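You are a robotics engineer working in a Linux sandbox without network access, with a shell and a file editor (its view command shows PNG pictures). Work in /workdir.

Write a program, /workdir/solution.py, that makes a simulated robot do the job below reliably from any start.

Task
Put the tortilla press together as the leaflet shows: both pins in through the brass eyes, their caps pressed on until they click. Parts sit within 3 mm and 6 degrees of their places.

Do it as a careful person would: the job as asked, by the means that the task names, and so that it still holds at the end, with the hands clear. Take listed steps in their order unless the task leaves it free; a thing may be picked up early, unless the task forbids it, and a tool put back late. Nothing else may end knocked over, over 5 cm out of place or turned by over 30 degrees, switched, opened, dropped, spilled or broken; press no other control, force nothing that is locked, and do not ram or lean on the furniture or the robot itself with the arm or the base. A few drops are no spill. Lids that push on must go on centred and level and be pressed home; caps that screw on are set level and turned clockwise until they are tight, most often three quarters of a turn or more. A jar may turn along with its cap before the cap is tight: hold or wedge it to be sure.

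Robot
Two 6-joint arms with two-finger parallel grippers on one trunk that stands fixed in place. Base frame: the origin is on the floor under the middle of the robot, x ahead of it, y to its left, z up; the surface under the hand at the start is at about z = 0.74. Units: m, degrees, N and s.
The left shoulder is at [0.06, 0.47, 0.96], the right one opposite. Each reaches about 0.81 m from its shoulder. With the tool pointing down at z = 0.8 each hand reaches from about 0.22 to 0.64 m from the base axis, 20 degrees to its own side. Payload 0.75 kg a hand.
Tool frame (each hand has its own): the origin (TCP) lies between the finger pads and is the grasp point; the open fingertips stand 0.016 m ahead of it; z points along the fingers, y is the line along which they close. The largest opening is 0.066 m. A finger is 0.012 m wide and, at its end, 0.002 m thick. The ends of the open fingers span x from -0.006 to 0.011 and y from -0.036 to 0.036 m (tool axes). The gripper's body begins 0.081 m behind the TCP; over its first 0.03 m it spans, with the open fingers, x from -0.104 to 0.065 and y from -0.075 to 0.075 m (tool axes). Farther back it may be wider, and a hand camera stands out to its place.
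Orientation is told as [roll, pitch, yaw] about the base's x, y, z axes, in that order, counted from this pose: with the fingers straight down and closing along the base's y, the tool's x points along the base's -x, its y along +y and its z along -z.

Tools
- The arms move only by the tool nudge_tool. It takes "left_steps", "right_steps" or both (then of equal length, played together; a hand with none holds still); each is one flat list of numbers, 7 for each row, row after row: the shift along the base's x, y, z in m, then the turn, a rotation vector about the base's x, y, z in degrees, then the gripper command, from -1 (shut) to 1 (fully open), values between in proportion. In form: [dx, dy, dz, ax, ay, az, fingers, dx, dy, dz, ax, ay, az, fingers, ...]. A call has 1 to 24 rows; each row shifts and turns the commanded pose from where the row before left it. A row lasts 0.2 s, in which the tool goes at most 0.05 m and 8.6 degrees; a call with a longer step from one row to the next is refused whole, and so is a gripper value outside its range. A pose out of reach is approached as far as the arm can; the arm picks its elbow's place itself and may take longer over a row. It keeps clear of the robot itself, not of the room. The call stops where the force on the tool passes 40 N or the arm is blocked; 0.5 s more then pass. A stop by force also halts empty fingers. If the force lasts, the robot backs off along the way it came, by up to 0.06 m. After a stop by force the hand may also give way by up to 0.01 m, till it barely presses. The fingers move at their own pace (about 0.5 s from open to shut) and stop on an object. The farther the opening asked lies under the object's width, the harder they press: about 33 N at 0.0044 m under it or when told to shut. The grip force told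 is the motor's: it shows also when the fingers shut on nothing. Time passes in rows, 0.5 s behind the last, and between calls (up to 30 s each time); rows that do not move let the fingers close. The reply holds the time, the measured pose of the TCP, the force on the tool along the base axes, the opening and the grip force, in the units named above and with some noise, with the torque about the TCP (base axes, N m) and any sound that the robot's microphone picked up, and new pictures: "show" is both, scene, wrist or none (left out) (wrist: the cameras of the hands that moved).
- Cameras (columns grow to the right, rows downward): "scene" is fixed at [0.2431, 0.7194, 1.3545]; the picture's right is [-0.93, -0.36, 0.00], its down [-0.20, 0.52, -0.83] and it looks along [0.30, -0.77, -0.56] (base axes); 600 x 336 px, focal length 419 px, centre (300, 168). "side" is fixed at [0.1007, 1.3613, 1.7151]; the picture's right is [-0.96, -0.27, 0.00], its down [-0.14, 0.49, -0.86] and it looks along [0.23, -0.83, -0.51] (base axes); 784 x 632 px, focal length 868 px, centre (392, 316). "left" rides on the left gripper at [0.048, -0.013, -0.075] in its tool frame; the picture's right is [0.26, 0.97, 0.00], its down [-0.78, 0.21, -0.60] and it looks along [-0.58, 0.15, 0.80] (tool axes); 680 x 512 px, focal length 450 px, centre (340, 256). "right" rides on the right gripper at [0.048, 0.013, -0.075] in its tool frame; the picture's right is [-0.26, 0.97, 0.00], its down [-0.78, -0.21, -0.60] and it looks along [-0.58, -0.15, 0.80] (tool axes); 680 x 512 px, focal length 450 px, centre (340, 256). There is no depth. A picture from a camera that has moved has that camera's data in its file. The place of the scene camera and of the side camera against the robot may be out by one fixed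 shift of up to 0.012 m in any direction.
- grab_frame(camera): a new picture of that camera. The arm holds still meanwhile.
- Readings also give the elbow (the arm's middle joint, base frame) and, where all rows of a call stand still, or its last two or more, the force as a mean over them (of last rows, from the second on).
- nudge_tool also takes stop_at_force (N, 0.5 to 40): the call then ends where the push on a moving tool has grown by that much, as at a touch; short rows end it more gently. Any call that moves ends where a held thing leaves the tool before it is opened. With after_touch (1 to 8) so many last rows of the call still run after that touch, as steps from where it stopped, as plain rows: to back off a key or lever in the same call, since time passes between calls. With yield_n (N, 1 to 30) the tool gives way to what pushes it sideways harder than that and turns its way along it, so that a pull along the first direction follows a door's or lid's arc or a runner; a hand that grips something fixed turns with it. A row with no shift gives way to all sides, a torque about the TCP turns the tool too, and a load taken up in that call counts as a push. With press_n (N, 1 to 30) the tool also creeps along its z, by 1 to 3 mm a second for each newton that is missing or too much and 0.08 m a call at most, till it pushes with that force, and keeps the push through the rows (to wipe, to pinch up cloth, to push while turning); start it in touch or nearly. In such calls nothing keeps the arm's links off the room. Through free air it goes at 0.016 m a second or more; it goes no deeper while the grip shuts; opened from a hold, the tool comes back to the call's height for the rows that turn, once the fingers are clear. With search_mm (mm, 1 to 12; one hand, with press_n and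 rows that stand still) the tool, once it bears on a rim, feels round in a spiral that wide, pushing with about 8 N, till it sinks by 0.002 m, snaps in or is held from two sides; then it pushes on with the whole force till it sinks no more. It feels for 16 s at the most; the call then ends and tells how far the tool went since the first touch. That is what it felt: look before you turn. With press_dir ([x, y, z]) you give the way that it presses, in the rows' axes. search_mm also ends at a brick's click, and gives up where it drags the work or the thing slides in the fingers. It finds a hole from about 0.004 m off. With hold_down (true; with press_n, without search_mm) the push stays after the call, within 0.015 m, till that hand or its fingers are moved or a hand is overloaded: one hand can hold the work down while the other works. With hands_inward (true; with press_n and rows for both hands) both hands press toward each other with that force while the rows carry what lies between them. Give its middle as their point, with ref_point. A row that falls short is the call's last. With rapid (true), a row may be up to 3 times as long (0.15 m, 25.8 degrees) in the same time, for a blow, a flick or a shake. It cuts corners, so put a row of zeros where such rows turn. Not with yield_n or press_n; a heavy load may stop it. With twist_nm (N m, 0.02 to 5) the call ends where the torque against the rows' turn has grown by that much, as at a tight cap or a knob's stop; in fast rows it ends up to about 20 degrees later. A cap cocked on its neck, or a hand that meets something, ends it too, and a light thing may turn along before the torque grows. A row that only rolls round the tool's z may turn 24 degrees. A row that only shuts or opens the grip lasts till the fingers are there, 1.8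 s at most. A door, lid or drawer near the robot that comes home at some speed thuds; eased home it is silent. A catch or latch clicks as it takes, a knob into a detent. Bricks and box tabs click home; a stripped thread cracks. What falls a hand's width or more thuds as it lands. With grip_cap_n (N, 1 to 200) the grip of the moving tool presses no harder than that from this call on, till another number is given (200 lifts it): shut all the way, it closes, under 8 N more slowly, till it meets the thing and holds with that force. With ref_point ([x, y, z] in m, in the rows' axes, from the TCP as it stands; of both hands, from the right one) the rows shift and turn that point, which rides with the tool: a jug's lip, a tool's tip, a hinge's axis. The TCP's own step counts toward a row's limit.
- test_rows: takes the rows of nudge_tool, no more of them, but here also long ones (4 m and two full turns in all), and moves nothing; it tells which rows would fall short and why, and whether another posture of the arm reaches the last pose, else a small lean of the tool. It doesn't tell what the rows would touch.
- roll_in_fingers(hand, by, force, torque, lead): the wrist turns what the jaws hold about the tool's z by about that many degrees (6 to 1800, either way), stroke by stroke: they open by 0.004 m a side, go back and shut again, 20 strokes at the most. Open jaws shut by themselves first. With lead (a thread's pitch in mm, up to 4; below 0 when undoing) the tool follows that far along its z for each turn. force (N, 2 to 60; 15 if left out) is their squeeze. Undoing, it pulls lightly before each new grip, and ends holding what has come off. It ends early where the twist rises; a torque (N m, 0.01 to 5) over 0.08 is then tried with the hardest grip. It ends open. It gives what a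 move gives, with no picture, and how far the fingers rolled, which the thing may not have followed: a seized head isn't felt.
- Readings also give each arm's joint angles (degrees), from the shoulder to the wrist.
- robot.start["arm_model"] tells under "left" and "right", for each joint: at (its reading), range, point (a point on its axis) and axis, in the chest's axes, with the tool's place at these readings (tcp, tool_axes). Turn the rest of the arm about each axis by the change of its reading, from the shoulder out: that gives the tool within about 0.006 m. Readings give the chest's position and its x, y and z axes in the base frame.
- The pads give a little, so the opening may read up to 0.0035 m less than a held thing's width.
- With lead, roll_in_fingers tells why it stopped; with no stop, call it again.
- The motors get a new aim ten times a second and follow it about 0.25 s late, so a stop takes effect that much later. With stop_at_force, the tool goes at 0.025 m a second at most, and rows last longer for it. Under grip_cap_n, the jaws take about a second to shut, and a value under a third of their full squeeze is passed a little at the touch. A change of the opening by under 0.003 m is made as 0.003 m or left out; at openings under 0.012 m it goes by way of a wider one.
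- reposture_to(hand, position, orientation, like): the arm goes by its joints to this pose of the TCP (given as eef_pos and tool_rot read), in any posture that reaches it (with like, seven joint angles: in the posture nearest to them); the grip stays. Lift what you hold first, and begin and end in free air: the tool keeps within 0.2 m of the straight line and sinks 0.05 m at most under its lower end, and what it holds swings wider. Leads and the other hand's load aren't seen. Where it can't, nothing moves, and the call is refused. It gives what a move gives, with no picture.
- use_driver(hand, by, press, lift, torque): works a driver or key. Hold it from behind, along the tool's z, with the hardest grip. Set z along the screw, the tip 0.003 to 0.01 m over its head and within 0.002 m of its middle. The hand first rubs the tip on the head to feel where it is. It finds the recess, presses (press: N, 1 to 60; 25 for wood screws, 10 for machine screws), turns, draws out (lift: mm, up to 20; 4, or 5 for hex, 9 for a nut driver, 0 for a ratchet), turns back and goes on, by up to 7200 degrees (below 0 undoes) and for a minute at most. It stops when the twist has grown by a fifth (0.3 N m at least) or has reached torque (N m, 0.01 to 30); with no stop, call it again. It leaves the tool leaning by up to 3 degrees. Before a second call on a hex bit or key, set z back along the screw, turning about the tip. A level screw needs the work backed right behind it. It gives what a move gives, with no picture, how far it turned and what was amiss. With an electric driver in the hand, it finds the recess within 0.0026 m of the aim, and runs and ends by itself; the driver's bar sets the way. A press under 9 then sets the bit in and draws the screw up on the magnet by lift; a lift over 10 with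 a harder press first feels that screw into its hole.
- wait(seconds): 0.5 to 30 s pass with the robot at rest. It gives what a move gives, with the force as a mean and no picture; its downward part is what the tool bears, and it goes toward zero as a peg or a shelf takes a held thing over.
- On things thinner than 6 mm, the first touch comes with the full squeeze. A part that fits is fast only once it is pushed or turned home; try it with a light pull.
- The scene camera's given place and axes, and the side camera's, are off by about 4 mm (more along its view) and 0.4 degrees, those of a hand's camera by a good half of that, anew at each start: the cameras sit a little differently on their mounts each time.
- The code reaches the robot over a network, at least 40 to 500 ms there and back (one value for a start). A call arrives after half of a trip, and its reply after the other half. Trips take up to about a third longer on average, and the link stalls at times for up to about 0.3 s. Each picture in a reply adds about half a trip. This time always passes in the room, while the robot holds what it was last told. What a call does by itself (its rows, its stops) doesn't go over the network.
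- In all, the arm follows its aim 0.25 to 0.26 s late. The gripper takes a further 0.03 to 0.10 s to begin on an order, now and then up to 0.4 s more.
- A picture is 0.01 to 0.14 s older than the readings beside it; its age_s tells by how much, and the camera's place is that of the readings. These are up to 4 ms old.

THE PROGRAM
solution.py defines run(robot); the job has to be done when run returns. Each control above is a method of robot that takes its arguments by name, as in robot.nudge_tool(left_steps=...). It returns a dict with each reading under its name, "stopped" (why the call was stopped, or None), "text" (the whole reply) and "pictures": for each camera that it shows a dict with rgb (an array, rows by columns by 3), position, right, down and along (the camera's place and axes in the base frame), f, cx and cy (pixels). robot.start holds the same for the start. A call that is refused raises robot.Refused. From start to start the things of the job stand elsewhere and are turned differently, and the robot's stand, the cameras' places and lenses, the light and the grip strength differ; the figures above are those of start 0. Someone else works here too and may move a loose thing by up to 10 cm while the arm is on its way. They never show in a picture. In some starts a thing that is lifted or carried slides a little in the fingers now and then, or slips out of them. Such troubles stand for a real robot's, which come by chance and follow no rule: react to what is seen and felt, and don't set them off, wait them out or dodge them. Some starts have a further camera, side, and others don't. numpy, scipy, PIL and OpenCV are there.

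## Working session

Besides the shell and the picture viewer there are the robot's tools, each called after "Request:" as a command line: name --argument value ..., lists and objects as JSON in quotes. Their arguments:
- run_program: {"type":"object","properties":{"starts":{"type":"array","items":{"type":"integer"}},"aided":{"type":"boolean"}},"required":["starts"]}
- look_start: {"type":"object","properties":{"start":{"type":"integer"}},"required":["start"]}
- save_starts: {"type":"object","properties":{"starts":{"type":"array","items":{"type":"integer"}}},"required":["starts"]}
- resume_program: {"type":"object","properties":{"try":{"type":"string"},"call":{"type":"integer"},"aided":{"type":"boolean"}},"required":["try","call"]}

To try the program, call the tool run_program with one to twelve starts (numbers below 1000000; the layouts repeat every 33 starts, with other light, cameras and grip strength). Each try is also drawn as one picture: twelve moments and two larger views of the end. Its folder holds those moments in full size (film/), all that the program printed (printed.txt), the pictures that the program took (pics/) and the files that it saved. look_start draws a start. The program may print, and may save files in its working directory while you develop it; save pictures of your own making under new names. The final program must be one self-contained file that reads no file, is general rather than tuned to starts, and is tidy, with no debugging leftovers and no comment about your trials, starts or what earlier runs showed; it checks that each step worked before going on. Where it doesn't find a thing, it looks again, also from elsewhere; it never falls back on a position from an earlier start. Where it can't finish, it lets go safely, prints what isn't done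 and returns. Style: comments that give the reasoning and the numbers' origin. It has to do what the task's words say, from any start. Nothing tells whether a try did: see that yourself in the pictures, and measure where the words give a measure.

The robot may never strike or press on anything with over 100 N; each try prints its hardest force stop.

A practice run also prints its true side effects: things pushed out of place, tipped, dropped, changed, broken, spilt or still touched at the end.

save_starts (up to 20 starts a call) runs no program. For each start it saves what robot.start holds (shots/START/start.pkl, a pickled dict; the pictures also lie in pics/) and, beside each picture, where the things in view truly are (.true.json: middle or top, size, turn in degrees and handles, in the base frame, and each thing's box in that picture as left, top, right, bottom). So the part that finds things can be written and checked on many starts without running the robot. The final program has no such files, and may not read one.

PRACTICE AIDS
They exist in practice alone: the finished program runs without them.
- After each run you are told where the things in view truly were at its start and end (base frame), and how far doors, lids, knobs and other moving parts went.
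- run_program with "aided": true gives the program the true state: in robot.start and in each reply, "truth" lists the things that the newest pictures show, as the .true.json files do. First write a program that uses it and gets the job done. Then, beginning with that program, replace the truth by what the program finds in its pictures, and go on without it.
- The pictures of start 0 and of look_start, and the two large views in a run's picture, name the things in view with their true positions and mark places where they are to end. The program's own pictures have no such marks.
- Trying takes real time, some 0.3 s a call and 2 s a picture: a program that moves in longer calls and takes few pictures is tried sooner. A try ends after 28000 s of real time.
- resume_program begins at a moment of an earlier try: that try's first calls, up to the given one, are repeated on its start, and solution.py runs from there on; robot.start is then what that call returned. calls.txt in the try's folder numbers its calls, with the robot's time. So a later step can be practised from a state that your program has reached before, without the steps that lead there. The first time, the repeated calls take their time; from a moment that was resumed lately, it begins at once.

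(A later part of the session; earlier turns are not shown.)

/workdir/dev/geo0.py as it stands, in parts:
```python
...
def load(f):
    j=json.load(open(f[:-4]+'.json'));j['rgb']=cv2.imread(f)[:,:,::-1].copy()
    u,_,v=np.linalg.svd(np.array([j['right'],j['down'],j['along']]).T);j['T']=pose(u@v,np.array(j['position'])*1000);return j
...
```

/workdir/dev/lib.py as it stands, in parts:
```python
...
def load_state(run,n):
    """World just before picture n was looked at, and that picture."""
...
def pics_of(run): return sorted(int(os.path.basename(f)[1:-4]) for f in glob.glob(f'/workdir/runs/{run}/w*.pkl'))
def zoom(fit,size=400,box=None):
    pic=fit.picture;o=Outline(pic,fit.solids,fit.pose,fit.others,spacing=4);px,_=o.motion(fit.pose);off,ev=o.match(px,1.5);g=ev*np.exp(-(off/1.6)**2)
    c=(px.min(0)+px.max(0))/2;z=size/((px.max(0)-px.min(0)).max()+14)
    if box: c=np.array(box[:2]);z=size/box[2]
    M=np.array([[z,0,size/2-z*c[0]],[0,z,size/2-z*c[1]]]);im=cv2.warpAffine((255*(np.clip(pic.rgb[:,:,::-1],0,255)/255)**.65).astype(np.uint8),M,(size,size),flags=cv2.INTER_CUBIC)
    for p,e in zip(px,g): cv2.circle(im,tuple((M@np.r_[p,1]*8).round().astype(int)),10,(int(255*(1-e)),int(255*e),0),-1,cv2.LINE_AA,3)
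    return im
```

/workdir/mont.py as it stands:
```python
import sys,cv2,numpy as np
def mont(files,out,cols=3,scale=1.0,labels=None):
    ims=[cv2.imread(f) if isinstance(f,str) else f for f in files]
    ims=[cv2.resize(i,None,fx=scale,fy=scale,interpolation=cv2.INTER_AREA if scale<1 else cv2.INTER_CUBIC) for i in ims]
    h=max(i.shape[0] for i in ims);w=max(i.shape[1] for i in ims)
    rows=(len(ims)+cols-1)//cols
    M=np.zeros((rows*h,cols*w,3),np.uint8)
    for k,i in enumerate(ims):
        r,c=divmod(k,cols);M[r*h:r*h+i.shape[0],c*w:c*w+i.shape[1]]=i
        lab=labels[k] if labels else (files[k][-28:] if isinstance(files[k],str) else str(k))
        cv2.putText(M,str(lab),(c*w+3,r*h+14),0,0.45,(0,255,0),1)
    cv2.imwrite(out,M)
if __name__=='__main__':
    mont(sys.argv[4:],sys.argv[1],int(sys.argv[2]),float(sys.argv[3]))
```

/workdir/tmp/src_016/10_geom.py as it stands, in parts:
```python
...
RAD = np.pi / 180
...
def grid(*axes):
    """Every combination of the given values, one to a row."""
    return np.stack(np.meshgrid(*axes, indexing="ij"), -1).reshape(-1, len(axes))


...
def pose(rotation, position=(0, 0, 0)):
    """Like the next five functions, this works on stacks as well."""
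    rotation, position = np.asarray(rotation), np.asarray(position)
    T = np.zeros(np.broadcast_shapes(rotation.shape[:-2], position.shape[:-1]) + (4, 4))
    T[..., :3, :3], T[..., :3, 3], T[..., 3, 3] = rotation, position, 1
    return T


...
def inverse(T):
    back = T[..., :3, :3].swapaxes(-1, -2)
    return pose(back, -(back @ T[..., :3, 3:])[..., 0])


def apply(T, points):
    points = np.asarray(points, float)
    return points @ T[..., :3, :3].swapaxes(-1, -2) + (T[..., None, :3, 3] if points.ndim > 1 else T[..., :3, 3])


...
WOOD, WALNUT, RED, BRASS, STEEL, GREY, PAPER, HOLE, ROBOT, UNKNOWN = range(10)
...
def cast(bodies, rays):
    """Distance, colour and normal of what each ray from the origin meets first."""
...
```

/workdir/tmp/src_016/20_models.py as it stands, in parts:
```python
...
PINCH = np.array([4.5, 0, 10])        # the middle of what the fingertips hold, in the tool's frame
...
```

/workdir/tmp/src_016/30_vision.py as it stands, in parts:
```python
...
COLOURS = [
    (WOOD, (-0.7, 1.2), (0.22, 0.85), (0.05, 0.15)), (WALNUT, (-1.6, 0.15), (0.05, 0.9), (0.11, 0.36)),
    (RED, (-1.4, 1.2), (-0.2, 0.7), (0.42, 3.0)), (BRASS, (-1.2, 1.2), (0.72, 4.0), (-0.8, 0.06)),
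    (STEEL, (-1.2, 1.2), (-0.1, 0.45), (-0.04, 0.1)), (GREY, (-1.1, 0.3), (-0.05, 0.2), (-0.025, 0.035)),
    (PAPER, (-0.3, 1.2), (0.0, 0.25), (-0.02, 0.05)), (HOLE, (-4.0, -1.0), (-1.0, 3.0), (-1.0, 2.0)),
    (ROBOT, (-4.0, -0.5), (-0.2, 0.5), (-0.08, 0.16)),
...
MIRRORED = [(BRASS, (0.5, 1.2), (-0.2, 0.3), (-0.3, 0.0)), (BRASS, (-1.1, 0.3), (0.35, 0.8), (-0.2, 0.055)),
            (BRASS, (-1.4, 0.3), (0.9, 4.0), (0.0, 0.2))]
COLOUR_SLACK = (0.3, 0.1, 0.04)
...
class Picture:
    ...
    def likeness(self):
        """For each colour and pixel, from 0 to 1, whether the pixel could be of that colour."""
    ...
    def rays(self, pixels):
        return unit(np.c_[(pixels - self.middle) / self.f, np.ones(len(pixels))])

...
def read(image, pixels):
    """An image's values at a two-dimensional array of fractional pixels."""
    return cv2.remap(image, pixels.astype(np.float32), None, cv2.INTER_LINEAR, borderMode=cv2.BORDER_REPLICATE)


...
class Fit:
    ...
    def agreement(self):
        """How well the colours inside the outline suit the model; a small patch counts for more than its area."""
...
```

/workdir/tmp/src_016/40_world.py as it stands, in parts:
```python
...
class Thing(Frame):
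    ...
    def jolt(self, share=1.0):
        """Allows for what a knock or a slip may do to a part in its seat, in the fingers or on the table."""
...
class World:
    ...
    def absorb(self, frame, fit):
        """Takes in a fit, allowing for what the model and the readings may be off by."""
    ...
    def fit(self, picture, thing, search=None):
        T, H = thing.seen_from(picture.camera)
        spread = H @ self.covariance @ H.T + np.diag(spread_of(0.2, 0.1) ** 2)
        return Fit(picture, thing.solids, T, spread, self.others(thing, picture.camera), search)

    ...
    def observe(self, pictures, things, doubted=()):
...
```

View /workdir/tmp/m1.png

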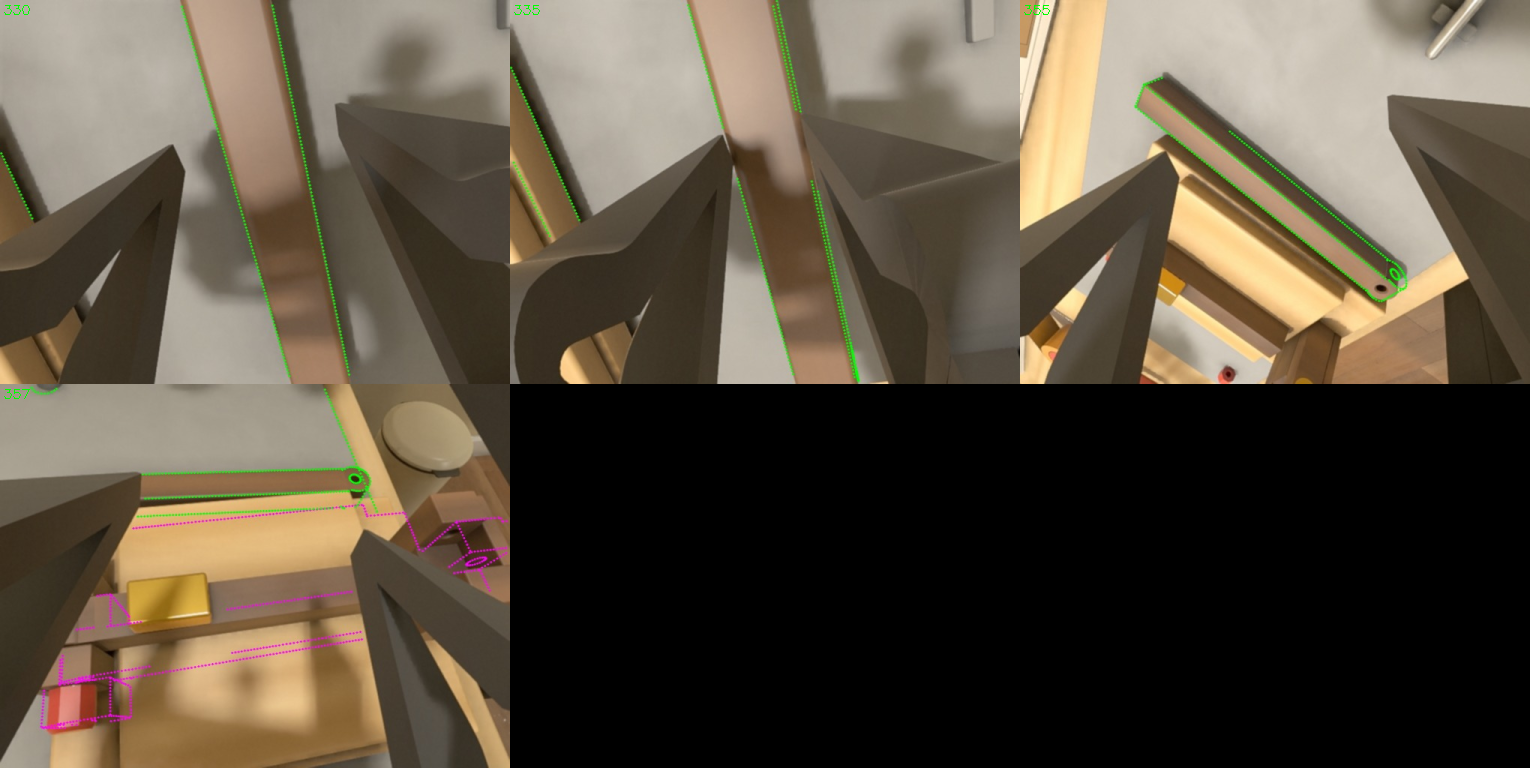

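```bash
cd /workdir && W=180 dev/tr 016_start1 44 76 all
```

```text
 45 seen [45] pla:l74/252 
 46 l [569.7 271.4 809.2] err [-2.5 0.1 -1 0 0.2 0.1] F [0.4 -0.2 0.8] w48.0 
 47 l [570.9 274 809.2] err [-1.3 2.7 -1.1 0.3 0.4 0.1] F [-3.5 1.4 0.4] w48.0 
 48 l [571.5 269.9 809.5] err [-0.7 -1.4 -0.8 0 0.2 -0.] F [-3.9 1.5 0.2] w48.0 
 49 l [571.7 271.7 809.4] err [-0.5 0.4 -0.9 0.1 0.2 -0.1] F [-0.2 0.1 -0.6] w48.0 
 50 seen [50] pla:l72/280 
 51 l [573.4 270.8 789.] err [1.3 -0.5 2.8 -0.3 -0.2 0.5] F [0.8 0.3 0.4] w48.0 
 52 l [573.2 271.6 787.1] err [1.1 0.3 0.8 -0.1 -0.2 0.4] F [0.7 -0.1 0.5] w48.0 
 53 width 23.7 F [0.9 0 3.6] grip 28.3
 54 l [568.3 273.5 823.] err [-4.9 1.7 -13.7 0.7 1.6 0.] F [-0.1 0.1 -5.4] w23.7 
 55 seen [55] pla:l75/210 slip [0.8 -0 -0.3 0.8 -0.1 0.]
 55 present left top plate
 57 oversee left 0.2
 57 watch plate
 58 enter left top plate [0 104 24.]
 60 seen [59, 60] bas:l56/61,r58/116 pla:l80/180,r59/196 | top plate [1.7 9.7 40.1] 2.7 slip [1.1 0.2 6.7 0.7 3.2 -0.6]
 61 l [410.9 18 843.] err [3.2 0.9 -0.4 -0.2 -0.4 0.1] F [3.5 -4.7 -2.] w23.7 
 62 l [409.8 18.2 843.2] err [2.1 1 -0.2 -0.1 -0.2 0.6] F [1.4 -1.1 -3.9] w23.7 
 63 l [408.7 18.4 841.9] err [1 1.2 -1.5 0.1 0.1 0.6] F [-1.8 2.5 -3.4] w23.7 
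 64 l [407.9 18.1 842.] err [0.2 0.9 -1.4 0.1 0.1 -0.] F [-0.2 -0.2 -4.7] w23.7 
 65 l [408.4 18.4 842.4] err [0.7 1.2 -1 0.2 -0.1 -0.] F [0.5 -0.6 -4.7] w23.7 
 66 l [406.9 17.2 843.1] err [-0.8 -0 -0.3 -0 0.2 0.1] F [0.4 -1 -4.4] w23.7 
 67 l [408 17.6 843.4] err [0.3 0.4 0 0.1 -0.1 -0.] F [0 -0.4 -4.4] w23.7 
 69 seen [68, 69] bas:l53/82,r61/216 pla:l67/191,r62/149 | top plate [-0.3 -2 40.3] 7.3 slip [-1.1 0.1 6.6 0.7 10.6 -0.]
 70 l [411.8 17.5 842.7] err [0.6 0.8 -0.6 0.1 -0.3 0.1] F [-3.4 3.7 -3.7] w23.7 
 71 l [410.8 16.8 843.] err [-0.6 -0.2 -0.4 -0.3 0.1 0.1] F [-3.3 3.4 -3.6] w23.7 
 72 l [413.1 16 845.4] err [1.7 -1 2 -0.2 -0.1 -0.2] F [-0 -0.2 -3.] w23.7 
 73 l [411.5 18.5 841.6] err [0.1 1.4 -1.8 0.3 0.1 0.1] F [3 -3.4 -4.] w23.7 
 74 l [411.5 16 842.1] err [0.1 -1 -1.3 -0.1 -0.1 0.1] F [2.7 -3.1 -4.5] w23.7 
 75 l [410.5 17.2 842.3] err [-0.9 0.2 -1 0.1 0 -0.1] F [2.9 -3.8 -4.1] w23.7 
 76 l [411.4 17.9 842.4] err [0 0.9 -1 0.2 0.2 0.] F [-1.1 0.9 -3.7] w23.7 
```

```bash
cd /workdir && W=200 dev/why 016_start8 4 2
```

```text
 137 present right hinge pin
 138 enter right hinge pin [41 104 52.]
 139 seen [139] bas:r35/98 pla:r0/13 pin:r78/159 
 141 seen [141] bas:r24/176 pla:r0/15 pin:r67/159 
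 141 TROUBLE the press has moved
--
 182 present right hinge pin
 183 enter right hinge pin [41 104 52.]
 184 seen [184] bas:r36/117 pla:r42/13 pin:r79/164 
 192 seen [192] bas:r25/158 pin:r71/164 
 192 TROUBLE the press has moved
```

```bash
cd /workdir && W=180 dev/tr 016_start1 77 90 all; dev/mo 016_8 3 0.75 139 141 184 192 136; W=200 dev/tr 016_start8 100 137; grep -A12 -i "truly\|true" runs/016_start8/*.txt | head -5; ls runs/016_start8 | grep -v -E "^(o|w)[0-9]"
```

```text
 78 seen [77, 78] bas:l66/92,r63/216 pla:l63/184,r57/128 | top plate [-3.1 -1.5 25.8] 0.5 slip [-1 0.2 7 0.8 11.2 -0.1]
 79 l [411.9 16.8 844.8] err [0.5 -0.1 1 -0.2 -0.1 0.2] F [-1.9 2.1 -3.5] w23.7 
 80 l [411.7 17.3 844.3] err [0.3 0.4 0.6 0.1 0 0.] F [-1.8 2.2 -3.3] w23.7 
 81 l [410.2 17.9 842.1] err [-1.2 0.9 -1.6 0.2 0.1 -0.] F [-0.2 -0.3 -4.5] w23.7 
 82 l [411.2 16.6 844.8] err [-0.2 -0.4 1 0 0 -0.1] F [-1.2 1.3 -3.5] w23.7 
 83 l [411.2 16.7 844.8] err [-0.2 -0.3 1 0 -0 -0.1] F [0.7 -1 -4.6] w23.7 
 84 l [411.3 16.7 845.1] err [-0.1 -0.3 1.3 0 -0 -0.1] F [0.8 -1 -4.4] w23.7 
 85 l [412 17.5 845.4] err [0.6 0.5 1.6 0 -0 -0.1] F [1.1 -1.3 -4.2] w23.7 
 87 seen [86, 87] bas:l68/88,r64/216 pla:l69/176,r60/130 | top plate [-0.2 -0 29.6] 1.0 slip [0.8 0.3 6.9 0.8 12 0.]
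 87 TROUBLE the left arm cannot go straight on
 87 assemble
 87 free_hand left
 87 creep left [411 18 845.] 9.4 4.0 5.0
 87 TROUBLE the left arm cannot go straight on
 87 assemble
 87 free_hand left
 87 creep left [411 18 845.] 9.4 4.0 5.0
 87 TROUBLE the left arm cannot go straight on
 87 assemble
 87 free_hand left
 87 creep left [411 18 845.] 9.4 4.0 5.0
 87 TROUBLE the left arm cannot go straight on
 87 finish
 87 free_hand left
 87 creep left [411 18 845.] 9.4 4.0 5.0
 87 TROUBLE the left arm cannot go straight on
 88 TEXT nudge_tool ['heard: thud', 'stopped in row 22 (left hand): the held thing left the tool; the commanded pose is now the measured one']
 88 recommand left
 89 TROUBLE stopped in row 22 (left hand): the held thing left the tool; the commanded pose is now the measured one
 90 cpu 22.777328546
 101 seen [100, 101] bas:l60/41,r66/151 pla:l75/266,r57/129 | top plate [-1 -1.9 15.2] 0.2 slip [1.1 0 -2.1 -0.1 -8.7 -0.1]
 101 creep left [424 -0 824.] 30.0 2.4
 113 seen [112, 113] bas:l62/39,r67/143 pla:l74/238,r45/85 | top plate [-0.9 -1.3 0.1] 0.3 slip [1.3 0 -2 -0.1 -8.5 0.1]
 113 creep left [425 -0 809.] 5.0 1.0
 117 let_go left base
 120 confirm top plate plate
 122 seen [121, 122] bas:l75/96,r72/187 pla:l77/252,r64/168 | top plate [-0.1 0.4 -0.2] 0.8
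 122 fill hinge pin
 122 fit_pin hinge pin pin
 122 inspect pin
 124 seen [124] boa:r76/158 
 124 find pin True [530.9 -248.5 762.1] -90 [0 0 1.] [(77, 141)]
 124 plan 0.0 right z [-0 0.6 -0.8] x [0 -0.8 -0.6] place None
 124 pick
 128 seen [128] bas:r80/74 pla:r74/32 pin:r89/133 | top plate [-0.1 0.5 -0.2] 0.8
 133 seen [133] bas:r67/77 pla:r83/38 pin:r81/192 | top plate [-0.1 0.6 -0.3] 0.7
 137 seen [137] bas:r85/37 pin:r82/159 slip [-0.6 0.2 -1.2 -0.2 0 0.1]
 137 present right hinge pin
runs/016_start8/trace.txt:   5     find base True [473.8  28.  806.1] -87 [-0.  0.  1.] [(85, 127), (82, 111)]
runs/016_start8/trace.txt:   5     find plate True [544.3 227.4 772. ] 93 [ 0. -0.  1.] [(83, 91), (93, 72)]
runs/016_start8/trace.txt:   5     find board True [501.    6.1 752.2] -90 [0. 0. 1.] [(79, 152), (84, 151)]
runs/016_start8/trace.txt:   5     find lever True [ 503.9 -141.7  765. ] -90 [0. 0. 1.] [(79, 48), (88, 58)]
runs/016_start8/trace.txt:   5     find leaflet True [815.5   7.2 874. ] -102 [ 0. -0.  1.] [(72, 150), (71, 194)]
calls.txt
film
film.png
pics
printed.txt
solution.py
trace.txt[ WARN:0@0.041] global loadsave.cpp:275 findDecoder imread_('/workdir/runs/016_start8/o136.jpg'): can't open/read file: check file path/integrity
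Traceback (most recent call last):
  File "/workdir/dev/mo", line 6, in <module>
    mont([cv2.imread(f'/workdir/runs/{run}/o{int(n):03d}.jpg') for n in ns],'/workdir/tmp/m1.png',int(sys.argv[2]),float(sys.argv[3]),ns)
    ~~~~^^^^^^^^^^^^^^^^^^^^^^^^^^^^^^^^^^^^^^^^^^^^^^^^^^^^^^^^^^^^^^^^^^^^^^^^^^^^^^^^^^^^^^^^^^^^^^^^^^^^^^^^^^^^^^^^^^^^^^^^^^^^^^^^^
  File "/workdir/mont.py", line 4, in mont
    ims=[cv2.resize(i,None,fx=scale,fy=scale,interpolation=cv2.INTER_AREA if scale<1 else cv2.INTER_CUBIC) for i in ims]
         ~~~~~~~~~~^^^^^^^^^^^^^^^^^^^^^^^^^^^^^^^^^^^^^^^^^^^^^^^^^^^^^^^^^^^^^^^^^^^^^^^^^^^^^^^^^^^^^^^
cv2.error: OpenCV(4.12.0) /io/opencv/modules/imgproc/src/resize.cpp:4208: error: (-215:Assertion failed) !ssize.empty() in function 'resize'
```

```bash
cd /workdir && dev/mo 016_8 2 1 139 141 184 192; cat dev/lib.py; OMP_NUM_THREADS=1 python3 -c "
import sys;sys.path.insert(0,'dev')
from lib import *
" 
```

```text
import sys,pickle,json,glob,time,os
sys.path[:0]=['/workdir','/workdir/dev']
from mont import mont
for _f in sorted(glob.glob('/workdir/src/[1-8]*.py')): exec(compile(open(_f).read(),_f,'exec'))
np.set_printoptions(suppress=True,linewidth=200,precision=2)
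def truth_of(s):
    th={}
    for f in glob.glob(f'/workdir/shots/{s%33}/pics/*.true.json'):
        for t in json.load(open(f))['things']: th[t['name'],tuple(t['centre'])]=t
    return list(th.values())
def truepose(t):
    n=t['name'];c=np.array(t['centre'])*1e3;z0=t['foot_top_z'][0]*1e3;Y=turn('z',t['yaw'])
    if n=='press base': return 'base',shift(c[0],c[1],z0)@Y
    if n=='top plate': return 'plate',shift(c[0],c[1],z0)@Y@shift(y=88)
    if n=='walnut lever': return 'lever',shift(*c)@Y@shift(y=-118.5)
    if n=='brass wear block': return 'block',shift(*c)@Y@turn('y',t['tilt'])@shift(z=-2)
    if n=='red-headed pivot pin': return 'pin',shift(*c)@turn('z',t['yaw']-172-90)@shift(37)
    if n=='red pin cap': return 'cap',shift(*c)@turn('z',t['yaw']-175-90)
    if n=='grey prep board': return 'board',shift(c[0],c[1],740)@Y
    if n=='press leaflet': return 'leaflet',shift(c[0],c[1],740)@Y
    return None,None
def err_of(th,truth):
    c=[T for k,T in map(truepose,truth) if k==th.kind]
    if not c: return None
    T=min(c,key=lambda T:length(apply(T,th.middle)-apply(th.pose,th.middle)))
    ax={'pin':0,'cap':0,'block':2}.get(th.kind,1)
    return apply(th.pose,th.middle)-apply(T,th.middle),angle_between(T[:3,ax],th.pose[:3,ax])
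def draw(world,pic,z=1,g=.7):
    im=cv2.resize((255*(np.clip(pic.rgb[:,:,::-1],0,255)/255.)**g).astype(np.uint8),None,fx=z,fy=z,interpolation=cv2.INTER_CUBIC)
    back=inverse(pic.camera.pose);B=[(s,back@T) for s,T in world.bodies()+[(a.fingers[:2],a.tool.pose) for a in world.arms]]
    for i,(S,T) in enumerate(B):
        o=Outline(pic,S,T,B[:i]+B[i+1:])
        for p in pic.project(apply(T,o.points)): cv2.circle(im,tuple((((p+.5)*z-.5)*8).round().astype(int)),6,(0,255,0) if i%2 else (255,255,0),-1,cv2.LINE_AA,3)
    return im
def load_state(run,n):
    """World just before picture n was looked at, and that picture."""
    d=pickle.load(open(f'/workdir/runs/{run}/w{n:03d}.pkl','rb'));w=World()
    for m in d['members'][len(w.members):]:
        cls=Linkage if 'errors' in m else Camera if 'grey' in m else Frame
        o=cls.__new__(cls);o.world=w;w.members.append(o)
    res=lambda v:w.members[v[1]] if isinstance(v,tuple) and v[0]=='M' else v
    for o,m in zip(w.members,d['members']): vars(o).update({k:res(v) for k,v in m.items()})
    for m in d['arms']:
        a=Arm.__new__(Arm);a.world=w;vars(a).update({k:res(v) for k,v in m.items()});w.arms.append(a)
    w.covariance=d['cov']
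    return w,load_pic(w,run,n)
def load_pic(w,run,n):
    f=sorted([f for f in glob.glob(f'/workdir/runs/{run}/pics/*.png') if '/000_' not in f],key=lambda f:int(os.path.basename(f).split('_')[0]))[pics_of(run).index(n)];name=f.split('_')[-1][:-4];data=json.load(open(f[:-3]+'json'))
    data['rgb']=cv2.imread(f)[:,:,::-1];p=Picture([m for m in w.members if getattr(m,'name','')==name][0],data);p.n=n
    return p
def pics_of(run): return sorted(int(os.path.basename(f)[1:-4]) for f in glob.glob(f'/workdir/runs/{run}/w*.pkl'))
def zoom(fit,size=400,box=None):
    pic=fit.picture;o=Outline(pic,fit.solids,fit.pose,fit.others,spacing=4);px,_=o.motion(fit.pose);off,ev=o.match(px,1.5);g=ev*np.exp(-(off/1.6)**2)
    c=(px.min(0)+px.max(0))/2;z=size/((px.max(0)-px.min(0)).max()+14)
    if box: c=np.array(box[:2]);z=size/box[2]
    M=np.array([[z,0,size/2-z*c[0]],[0,z,size/2-z*c[1]]]);im=cv2.warpAffine((255*(np.clip(pic.rgb[:,:,::-1],0,255)/255)**.65).astype(np.uint8),M,(size,size),flags=cv2.INTER_CUBIC)
    for p,e in zip(px,g): cv2.circle(im,tuple((M@np.r_[p,1]*8).round().astype(int)),10,(int(255*(1-e)),int(255*e),0),-1,cv2.LINE_AA,3)
    return im
```

View /workdir/tmp/m1.png

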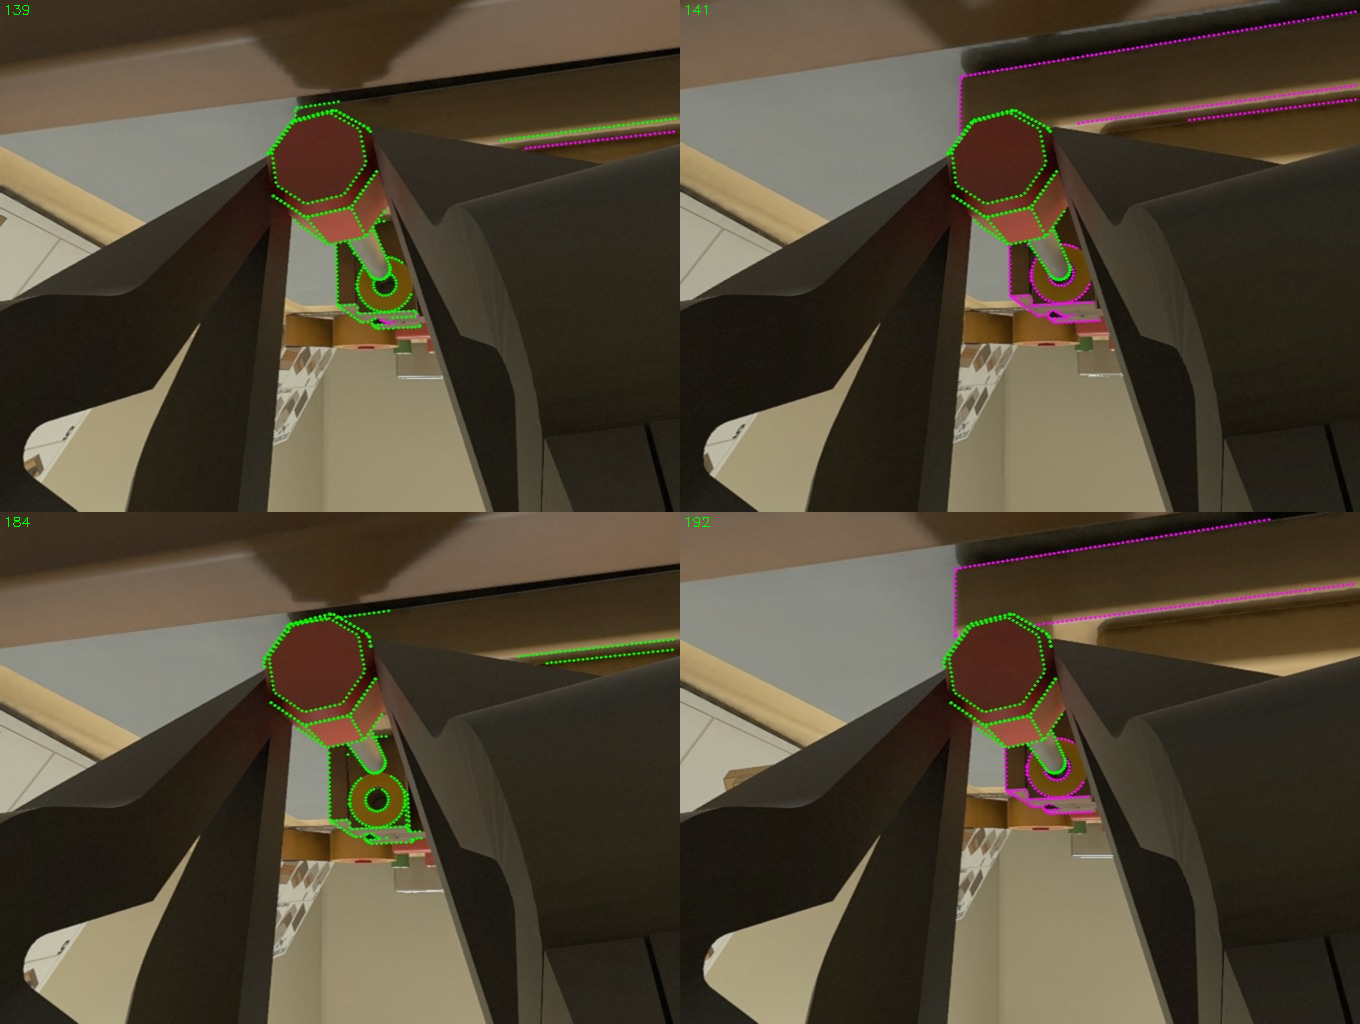

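```bash
cd /workdir && cat > tmp/c8.py <<'E'
import sys;sys.path.insert(0,'dev')
from lib import *
w,p=load_state('016_start8',192)
print(np.exp(p.camera.grey))
r,g,b=cv2.split(p.logs-p.camera.grey.astype(np.float32))
for name,(x,y) in dict(side=(500,70),side2=(320,90),plate=(520,120),lever=(100,30),lever2=(270,10),board=(150,110),fork=(335,250),eye=(390,280),finger=(100,300),f2=(550,300)).items():
    print(name,p.rgb[y,x],'%.2f %.2f %.2f'%(r[y,x],(g-b)[y,x],((r-g)-(g-b)/3)[y,x]),p.likeness[:,y,x])
f=w.fit(p,w.base);print(f.quality,f.agreement(),f.size)
cv2.imwrite('tmp/m1.png',zoom(f,700))
E
OMP_NUM_THREADS=1 python3 tmp/c8.py; cat dev/colstat.py | head -40; cat dev/qstat.py | head -30
```

```text
[108.13 108.91  98.62]
side [36.4  25.54 11.67] -0.94 0.48 0.14 [0.21 1.   0.   0.   0.   0.   0.   0.79 1.   1.  ]
side2 [36.96 26.07 11.63] -0.92 0.50 0.13 [0.26 1.   0.   0.   0.09 0.   0.   0.74 1.   1.  ]
plate [48.41 31.61 10.33] -0.69 0.74 0.13 [1. 1. 0. 0. 0. 0. 0. 0. 0. 1.]
lever [91.65 70.59 50.78] -0.10 0.20 0.18 [0.13 1.   0.   0.   0.   0.   0.   0.   0.   1.  ]
lever2 [38.33 26.78 13.41] -0.89 0.43 0.17 [0.2  1.   0.   0.   0.   0.   0.   0.64 0.82 1.  ]
board [106.17 107.21  97.14] 0.04 -0.01 -0.00 [0.   0.   0.   0.   1.   1.   0.94 0.   0.   1.  ]
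fork [39.73 23.89  8.67] -0.86 0.61 0.23 [0.   1.   0.   0.   0.   0.   0.   0.54 0.   1.  ]
eye [72.24 46.54  8.3 ] -0.32 1.20 0.00 [0. 0. 0. 1. 0. 0. 0. 0. 0. 1.]
finger [10.95  8.49  3.39] -1.85 0.33 0.05 [0. 0. 0. 0. 0. 0. 0. 1. 1. 1.]
f2 [19.06 15.28  8.18] -1.46 0.31 0.07 [0.   0.   0.   0.   0.13 0.   0.   1.   1.   1.  ]
0.2545163177985011 0.48413377223741694 158.54295261743005
exec(open('/workdir/dev/lib.py').read())
S={c:[] for c in range(10)};out=[]
for run in sys.argv[1:]:
  for n in pics_of(run)[2:]:
    w,p=load_state(run,n);o=''
    for th in w.things:
        if th.known and th.kind!='leaflet':
            f=w.fit(p,th)
            if f.size>40 and f.quality>.33:
                w.absorb(th,f);a=f.agreement();o+=' %s s%d a%d'%(th.kind[:3],100*f.quality/a,100*a)
                px=grid(range(4,676,6),range(4,508,6)).astype(float);cs=[]
                for d in((0,0),(4,0),(-4,0),(0,4),(0,-4)):
                    r=p.rays(px+d);D,c,_=cast([(f.solids,f.pose)],r);cs.append(np.where(D<cast(f.others,r)[0],c,UNKNOWN))
                cs=np.array(cs);ok=(cs==cs[0]).all(0)&(cs[0]!=UNKNOWN)
                if ok.any():
                  r,g,b=(read(p.logs,px[ok][None])[0]-p.camera.grey).T;m=np.c_[r,g-b,r-g-(g-b)/3]
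                  for c in set(cs[0][ok]): v=m[cs[0][ok]==c];S[c].append(v[np.random.randint(len(v),size=min(200,4*len(v)))])
    out.append(f'{n}:{o}')
print(' |'.join(out));pickle.dump({c:np.vstack(v) for c,v in S.items() if v},open('tmp/col2.pkl','wb'))
exec(open('/workdir/dev/lib.py').read())
R={};W={};rng=np.random.default_rng(0)
for run in sys.argv[1:]:
  for n in pics_of(run)[2:]:
    w,p=load_state(run,n)
    for th in w.things:
        if th.known and th.kind not in('leaflet','board'):
            f=w.fit(p,th)
            if f.size>30:
                R.setdefault(th.kind,[]).append(f.quality)
                old=th.local;d=rng.normal(size=3)*(1,1,0);th.local=th.local@shift(*inverse(th.pose)[:3,:3]@(unit(d)*rng.uniform(8,30)))
                g=w.fit(p,th);th.local=old
                if g.size>30: W.setdefault(th.kind,[]).append(g.quality)
                if f.quality>.33: w.absorb(th,f)
for k in R: print(k,'right',np.percentile(R[k],[0,5,15,50,90]),'wrong',np.percentile(W.get(k,[0]),[50,85,95,100]))
```

```bash
cd /workdir && cat > dev/colstat2.py <<'E'
import sys;sys.path.insert(0,'/workdir/dev')
from lib import *
S={}
for run in sys.argv[2:]:
  for n in pics_of(run)[6::2]:
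    w,p=load_state(run,n)
    if p.camera.name in('scene','side'): continue
    for th in w.things:
        if th.placed and th.kind not in('leaflet','board'):
            f=w.fit(p,th)
            if f.size>40 and f.quality>.2:
                a=f.agreement()
                if f.quality/a<.5: continue
                w.absorb(th,f)
                px=grid(range(4,676,6),range(4,508,6)).astype(float);cs=[];ns=[]
                for d in((0,0),(5,0),(-5,0),(0,5),(0,-5)):
                    r=p.rays(px+d);D,c,N=cast([(f.solids,f.pose)],r);cs.append(np.where(D<cast(f.others,r)[0],c,UNKNOWN));ns.append(N)
                cs=np.array(cs);ok=(cs==cs[0]).all(0)&(cs[0]!=UNKNOWN)
                if ok.any():
                  r,g,b=(read(p.logs,px[ok][None])[0]-p.camera.grey).T;m=np.c_[r,g-b,r-g-(g-b)/3]
                  key=np.c_[cs[0][ok],(ns[0][ok]@f.pose[:3,:3]).round()]
                  for k in np.unique(key,axis=0):
                      v=m[(key==k).all(1)]
                      if len(v)>12: S.setdefault(int(k[0]),[]).append((run,n,th.kind,len(v),np.median(v,0)))
pickle.dump(S,open(sys.argv[1],'wb'))
E
(OMP_NUM_THREADS=1 python3 dev/colstat2.py tmp/ca.pkl $(cd runs; ls -d 016_start{0,1,3,5,7,8} 015_start{11,28}) &  OMP_NUM_THREADS=1 python3 dev/colstat2.py tmp/cb.pkl $(cd runs; ls -d 016_start{9,10,12,14,21,28}); wait) 2>&1 | tail -5; ls runs | grep 015
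```

```text
015_start11
015_start13
015_start19
015_start2
015_start23
015_start25
015_start28
015_start6
```

```bash
cd /workdir && cat > tmp/c9.py <<'E'
import sys;sys.path.insert(0,'/workdir/dev')
from lib import *
S={}
for f in sys.argv[1:]:
    for k,v in pickle.load(open(f,'rb')).items(): S.setdefault(k,[]).extend(v)
def like(c,m):
    return max(np.prod([np.clip(1+min(v-lo,hi-v)/s,0,1) for v,(lo,hi),s in zip(m,e[1:],COLOUR_SLACK)])*(.75 if e in MIRRORED else 1) for e in COLOURS+MIRRORED if e[0]==c)
for c,v in sorted(S.items()):
    L=np.array([like(c,x[4]) for x in v]);print('WOOD WALNUT RED BRASS STEEL GREY PAPER HOLE'.split()[c],len(v),'low',(L<.6).sum())
    by={}
    for x,l in zip(v,L):
        if l<.6: by.setdefault(x[0],[]).append((l,x))
    for r,xs in by.items():
        xs.sort(key=lambda t:-t[1][3]);print('  ',r,len(xs),*['%d:%s n%d %s'%(x[1],x[2][:3],x[3],x[4]) for l,x in xs[:3]])
E
OMP_NUM_THREADS=1 python3 tmp/c9.py tmp/ca.pkl tmp/cb.pkl | sed 's/  */ /g'
```

```text
WOOD 1429 low 9
 016_start8 3 243:bas n739 [-0.96 0.47 0.14] 284:bas n434 [-1. 0.47 0.14] 184:bas n426 [-1.01 0.47 0.14]
 016_start12 1 432:bas n14 [-1.11 0.35 0.15]
 016_start14 4 59:bas n167 [-0.94 0.3 0.13] 23:bas n147 [-0.83 0.27 0.12] 581:pla n78 [-1.12 0.53 0.12]
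 016_start9 1 233:pla n20 [0.49 0.4 0. ]
WALNUT 2165 low 26
 016_start3 2 505:pla n117 [-1.07 0.33 0.09] 571:bas n19 [-1.43 0.44 0.38]
 016_start5 3 496:pla n115 [-0.91 0.29 0.07] 392:bas n39 [-1.7 0.3 0.4] 526:bas n18 [-1.45 0.38 0.41]
 016_start7 6 387:pla n107 [-0.95 0.32 0.09] 252:bas n25 [-0.93 0.53 0.4 ] 463:bas n17 [-1.44 0.48 0.4 ]
 016_start10 1 512:pla n115 [-0.9 0.3 0.07]
 016_start12 2 473:pla n188 [-0.89 0.33 0.06] 457:pla n110 [-0.95 0.35 0.07]
 016_start14 7 571:pla n268 [-1.29 0.35 0.09] 589:pla n150 [-1.19 0.34 0.08] 517:pla n102 [-1.17 0.28 0.08]
 016_start21 2 556:pla n136 [-0.97 0.31 0.07] 508:pla n18 [-0.73 0.27 0.06]
 016_start28 2 440:pla n162 [-1.05 0.34 0.08] 374:pla n35 [-0.79 0.34 0.09]
 016_start9 1 521:pla n186 [-0.93 0.29 0.07]
RED 1290 low 20
 015_start11 8 293:pin n29 [-0.3 0.27 0.36] 271:pin n28 [-0.33 0.28 0.36] 230:pin n23 [-1.06 0.36 0.33]
 016_start0 1 217:cap n14 [-0.67 0.28 0.37]
 016_start5 1 286:cap n15 [-0.67 0.4 0.35]
 016_start7 1 192:cap n22 [-0.51 0.43 0.35]
 016_start10 1 512:cap n16 [-0.77 0.3 0.32]
 016_start14 6 550:cap n57 [-1.76 0.04 1.04] 500:pin n33 [-0.53 0.28 0.34] 517:pin n33 [-0.49 0.27 0.34]
 016_start21 1 528:cap n13 [-0.47 0.27 0.38]
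 016_start9 1 503:cap n18 [-0.68 0.27 0.21]
BRASS 218 low 8
 016_start0 1 191:bas n17 [-0.47 1.74 0.25]
 016_start3 1 505:bas n23 [-0.44 1.34 0.4 ]
 016_start5 1 458:bas n21 [-0.53 1.08 0.52]
 016_start7 2 387:bas n28 [-0.36 1.46 0.26] 267:bas n13 [-0.22 0.64 1.25]
 016_start10 1 468:bas n27 [-0.45 1.38 0.35]
 016_start28 2 160:bas n25 [-0.38 1.4 0.34] 280:blo n21 [0.18 0.58 0.07]
STEEL 107 low 1
 016_start9 1 34:pin n25 [-1.46 0.07 -0.01]
HOLE 39 low 1
 015_start28 1 188:lev n21 [-0.78 0.23 0.21]
```

```bash
cd /workdir && cat > tmp/c10.py <<'E'
import sys;sys.path.insert(0,'/workdir/dev')
from lib import *
for n in (55,60,69,78,87):
    w,p=load_state('016_start1',n);a=w.arms[0];print(n,a.joints,a.linkage.errors,a.tool.pose[:3,2])
s=pickle.load(open('shots/0/start.pkl','rb'))
for side in('left','right'):
    m=s['arm_model'][side];print([ (j['range']) for j in (m['joints'] if 'joints' in m else m)])
E
OMP_NUM_THREADS=1 python3 tmp/c10.py; dev/mo 016_1 3 0.7 55 59 60 68 86 87
```

```text
55 [21.12 49.22 57.88 -0.42 77.58 21.55] [ 0.04  0.27  0.17  0.3  -3.39  0.9  -2.08  0.71  2.33] [-0.03  0.01 -1.  ]
60 [  51.51   55.24   40.15   -0.15   86.6  -131.1 ] [ 0.04  0.28  0.16  0.3  -3.4   0.9  -2.13  0.72  2.34] [ 0.01 -0.01 -1.  ]
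69 [  51.47   55.     42.27    1.73   86.66 -131.65] [ 0.03  0.56 -0.08  0.48 -3.28  0.85 -2.89  1.37  3.3 ] [-0.04 -0.01 -1.  ]
78 [  49.41   64.21   25.01    7.27   99.9  -132.4 ] [ 0.01  0.4   0.08  0.47 -3.25  0.8  -2.34  1.02  2.75] [-0.18 -0.   -0.98]
87 [  49.34   65.75   21.36    7.69  101.88 -132.42] [ 0.02  0.54 -0.09  0.47 -3.15  0.86 -2.46  1.55  3.08] [-0.18 -0.01 -0.98]Traceback (most recent call last):
  File "/workdir/tmp/c10.py", line 7, in <module>
    m=s['arm_model'][side];print([ (j['range']) for j in (m['joints'] if 'joints' in m else m)])
                                    ~^^^^^^^^^
TypeError: string indices must be integers, not 'str'
```

```bash
cd /workdir && python3 -c "
import pickle
s=pickle.load(open('shots/0/start.pkl','rb'));print(s['arm_model']['left'])"
```

```text
{'at': [55.68, 35.91, 0.0, 43.94, 0.03, 101.49, 55.42], 'range': [[-175.0, 175.0], [-104.0, 70.0], [0.0, 0.0], [2.0, 178.0], [-175.0, 175.0], [-105.0, 126.0], [-175.0, 175.0]], 'point': [[0.06, 0.47, -0.048], [0.06, 0.47, 0.0], [0.06, 0.47, 0.0], [0.1864, 0.2849, 0.2081], [0.2974, 0.1223, 0.2433], [0.3529, 0.041, 0.261], [0.3515, 0.043, 0.1562]], 'axis': [[0.0, 0.0, -1.0], [0.8259, 0.5639, 0.0], [0.0, 0.0, 0.0], [0.8259, 0.5639, 0.0], [-0.555, 0.8129, -0.1763], [0.8259, 0.5638, -0.0005], [0.0135, -0.019, 0.9997]], 'slides': [False, False, False, False, False, False, False], 'tcp': [0.3503, 0.0448, 0.0613], 'tool_axes': [[-0.9999, 0.0036, 0.0128], [0.0038, 0.9998, 0.0189], [-0.0127, 0.0189, -0.9997]]}
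```

View /workdir/tmp/m1.png

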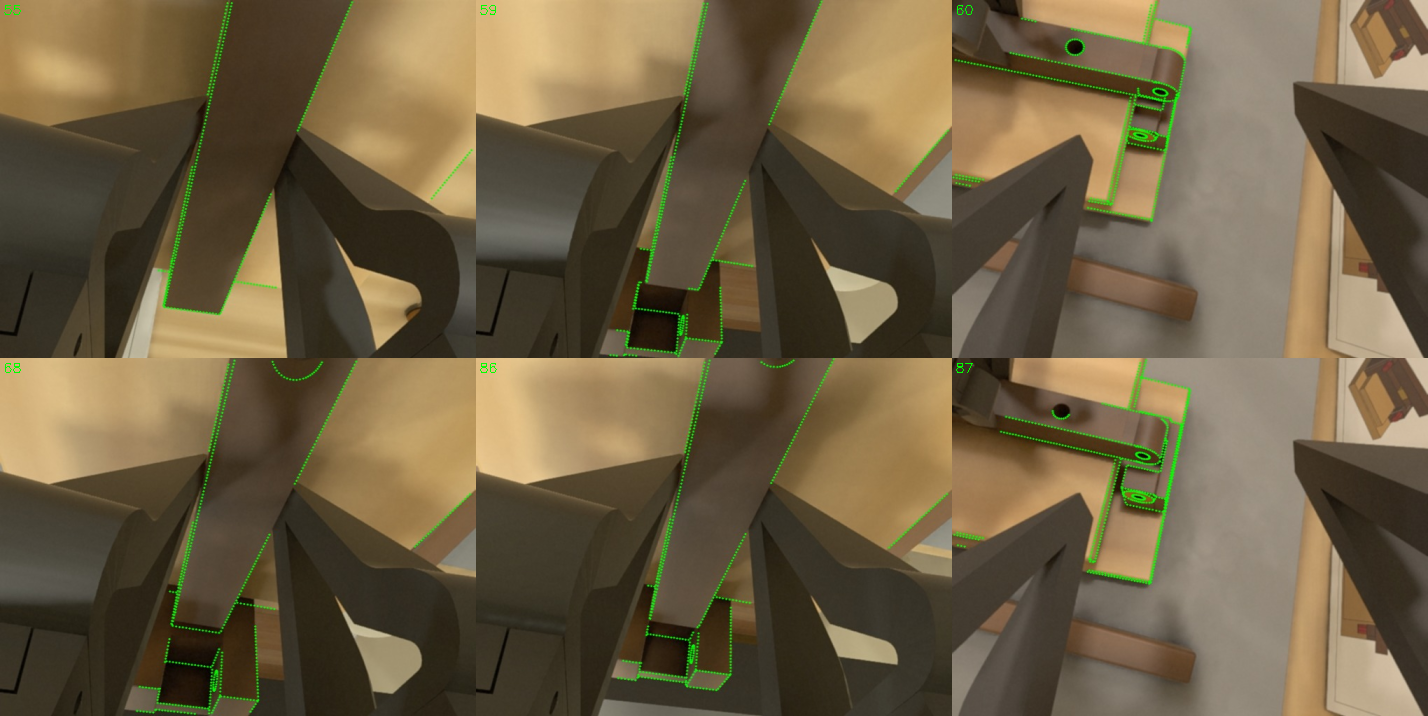

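```bash
cd /workdir && cat > tmp/c11.py <<'E'
import sys;sys.path.insert(0,'/workdir/dev')
from lib import *
kind=sys.argv[1]
for run in sorted(os.listdir('runs')):
    if not run.startswith(tuple(sys.argv[2:])): continue
    out=[];prev=None
    for n in pics_of(run):
        d=pickle.load(open(f'/workdir/runs/{run}/w{n:03d}.pkl','rb'))
        if any(a['held']==('M',1 if kind=='plate' else 3) for a in d['arms']):
            w,p=load_state(run,n);th=getattr(w,kind);a=[a for a in w.arms if a.held is th][0]
            if p.camera is not a.camera: continue
            th.jolt(.12);w.observe([p],[th],[th])
            pinch=apply(inverse(th.local),PINCH);up=th.pose[2,:3]
            out.append('%d y%.0f z%.0f p%.0f t%.0f'%(n,pinch[1],pinch[2],np.arcsin(up[1])/RAD,np.arcsin(th.local[2,1])/RAD))
    print(run[:3]+run[9:],*out[:5],sep=' | ')
E
OMP_NUM_THREADS=1 python3 tmp/c11.py plate 015 016 > tmp/a.txt & OMP_NUM_THREADS=1 python3 tmp/c11.py lever 016 > tmp/b.txt; wait; cat tmp/a.txt tmp/b.txt
```

```text
01511 | 61 y-98 z33 p1 t-31 | 63 y-98 z32 p-0 t-30 | 141 y-101 z25 p1 t-30 | 145 y-101 z25 p-0 t-30 | 151 y-101 z25 p6 t-37
01513 | 46 y-94 z24 p-1 t30 | 48 y-95 z24 p1 t30 | 102 y-96 z25 p-1 t22 | 105 y-95 z25 p0 t22 | 114 y-97 z25 p7 t16
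01519 | 50 y-99 z24 p-0 t14 | 53 y-98 z24 p0 t14 | 59 y-98 z24 p10 t5 | 68 y-98 z24 p-0 t4 | 84 y-98 z24 p0 t4
0152 | 64 y-99 z23 p-1 t0 | 66 y-99 z23 p-1 t0 | 119 y-96 z24 p-1 t15 | 123 y-96 z24 p0 t15 | 132 y-97 z25 p9 t6
01523 | 84 y-99 z23 p-1 t-8 | 88 y-99 z23 p0 t-8 | 97 y-99 z23 p5 t-14 | 103 y-99 z23 p-1 t-14 | 115 y-100 z23 p-1 t-13
01525 | 96 y-96 z23 p-1 t15 | 98 y-96 z23 p-1 t15 | 144 y-96 z25 p-1 t23 | 147 y-95 z25 p0 t22 | 156 y-96 z25 p9 t14
01528 | 30 y-95 z25 p-1 t15 | 61 y-96 z24 p-1 t15 | 65 y-97 z24 p-0 t15 | 74 y-97 z25 p10 t5 | 78 y-99 z27 p0 t4
0156 | 78 y-98 z24 p-1 t-14 | 82 y-99 z25 p2 t-15 | 91 y-100 z25 p6 t-21 | 97 y-100 z25 p0 t-21 | 108 y-100 z25 p0 t-21
0160 | 90 y-98 z24 p-1 t21 | 94 y-97 z24 p0 t21 | 103 y-97 z24 p12 t9 | 109 y-98 z25 p1 t9 | 112 y-97 z25 p0 t9
0161 | 55 y-100 z24 p1 t0 | 59 y-94 z30 p4 t-4 | 68 y-96 z31 p8 t-11 | 77 y-97 z31 p1 t-11 | 86 y-100 z31 p1 t-12
01610 | 49 y-97 z24 p-1 t15 | 52 y-95 z23 p-1 t15 | 105 y-97 z24 p-0 t23 | 109 y-97 z24 p0 t22 | 116 y-97 z24 p11 t11
01612 | 86 y-95 z25 p-0 t23 | 90 y-95 z25 p0 t23 | 99 y-95 z25 p8 t16 | 103 y-95 z25 p2 t16 | 110 y-95 z25 p1 t16
01614 | 116 y-99 z25 p-1 t-15 | 120 y-99 z28 p2 t-16 | 129 y-100 z29 p8 t-24 | 135 y-100 z29 p-0 t-24 | 145 y-100 z29 p0 t-24
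01621 | 54 y-100 z26 p0 t-29 | 57 y-100 z26 p1 t-30 | 110 y-95 z23 p1 t23 | 114 y-96 z24 p-0 t22 | 123 y-98 z24 p7 t15
01628 | 44 y-98 z23 p-1 t15 | 47 y-98 z23 p0 t14 | 56 y-99 z25 p12 t2 | 65 y-98 z23 p-0 t3 | 78 y-98 z23 p3 t0
0163 | 92 y-96 z24 p-1 t15 | 95 y-94 z28 p2 t14 | 104 y-95 z29 p13 t1 | 107 y-96 z32 p0 t0 | 142 y-98 z30 p-0 t22
0165 | 103 y-96 z24 p-0 t15 | 150 y-96 z25 p-0 t15 | 153 y-96 z25 p0 t14 | 161 y-96 z25 p13 t2 | 171 y-97 z25 p0 t2
0167 | 52 y-99 z24 p1 t15 | 56 y-98 z28 p2 t13 | 65 y-98 z29 p12 t1 | 71 y-98 z29 p0 t1 | 83 y-98 z29 p-0 t1
0168 | 62 y-96 z22 p1 t8 | 66 y-97 z22 p0 t8 | 75 y-97 z22 p10 t-1 | 84 y-98 z23 p1 t-1 | 93 y-98 z23 p1 t-1
0169 | 89 y-98 z22 p0 t-14 | 92 y-99 z23 p0 t-15 | 112 y-96 z24 p-0 t22 | 116 y-96 z24 p1 t22 | 122 y-96 z24 p8 t15
0160 | 335 y110 z20 p-4 t19
0161
01610 | 369 y119 z-4 p-0 t15 | 373 y119 z-5 p-2 t16 | 382 y117 z-5 p-1 t16 | 387 y117 z-5 p-1 t16 | 399 y118 z-5 p-1 t17
01612 | 29 y118 z-5 p0 t0 | 32 y118 z-5 p1 t-0 | 302 y119 z-3 p-0 t23 | 306 y119 z-3 p0 t24 | 315 y119 z-3 p1 t24
01614 | 64 y125 z-6 p-1 t22 | 67 y123 z-5 p-1 t22 | 416 y115 z-6 p0 t-15 | 419 y114 z-6 p1 t-15 | 423 y115 z-5 p-0 t-15
01621 | 388 y121 z-3 p-0 t30 | 392 y121 z-3 p-0 t30 | 401 y120 z-3 p-1 t31 | 416 y120 z-3 p-0 t31 | 430 y120 z-3 p-1 t32
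01628 | 293 y121 z-1 p2 t29 | 296 y121 z-1 p1 t28 | 302 y122 z-1 p-1 t30 | 310 y121 z-2 p-0 t31 | 323 y121 z-1 p-0 t31
0163 | 33 y121 z-3 p0 t38 | 36 y121 z0 p1 t37 | 402 y120 z-4 p0 t23 | 406 y120 z-4 p1 t22 | 415 y119 z-4 p1 t22
0165 | 25 y122 z-0 p-0 t29 | 28 y122 z3 p0 t29 | 377 y120 z-4 p0 t37 | 382 y120 z-5 p-2 t37 | 386 y123 z-4 p-1 t38
0167 | 295 y120 z-4 p1 t22 | 300 y120 z-4 p-1 t22 | 309 y120 z-4 p-0 t22 | 319 y120 z-4 p-1 t22 | 330 y120 z-4 p0 t22
0168
0169 | 31 y145 z-2 p1 t-23 | 34 y145 z-2 p0 t-23 | 349 y119 z-3 p-1 t1 | 351 y118 z-5 p3 t-2 | 371 y121 z-2 p1 t37
```

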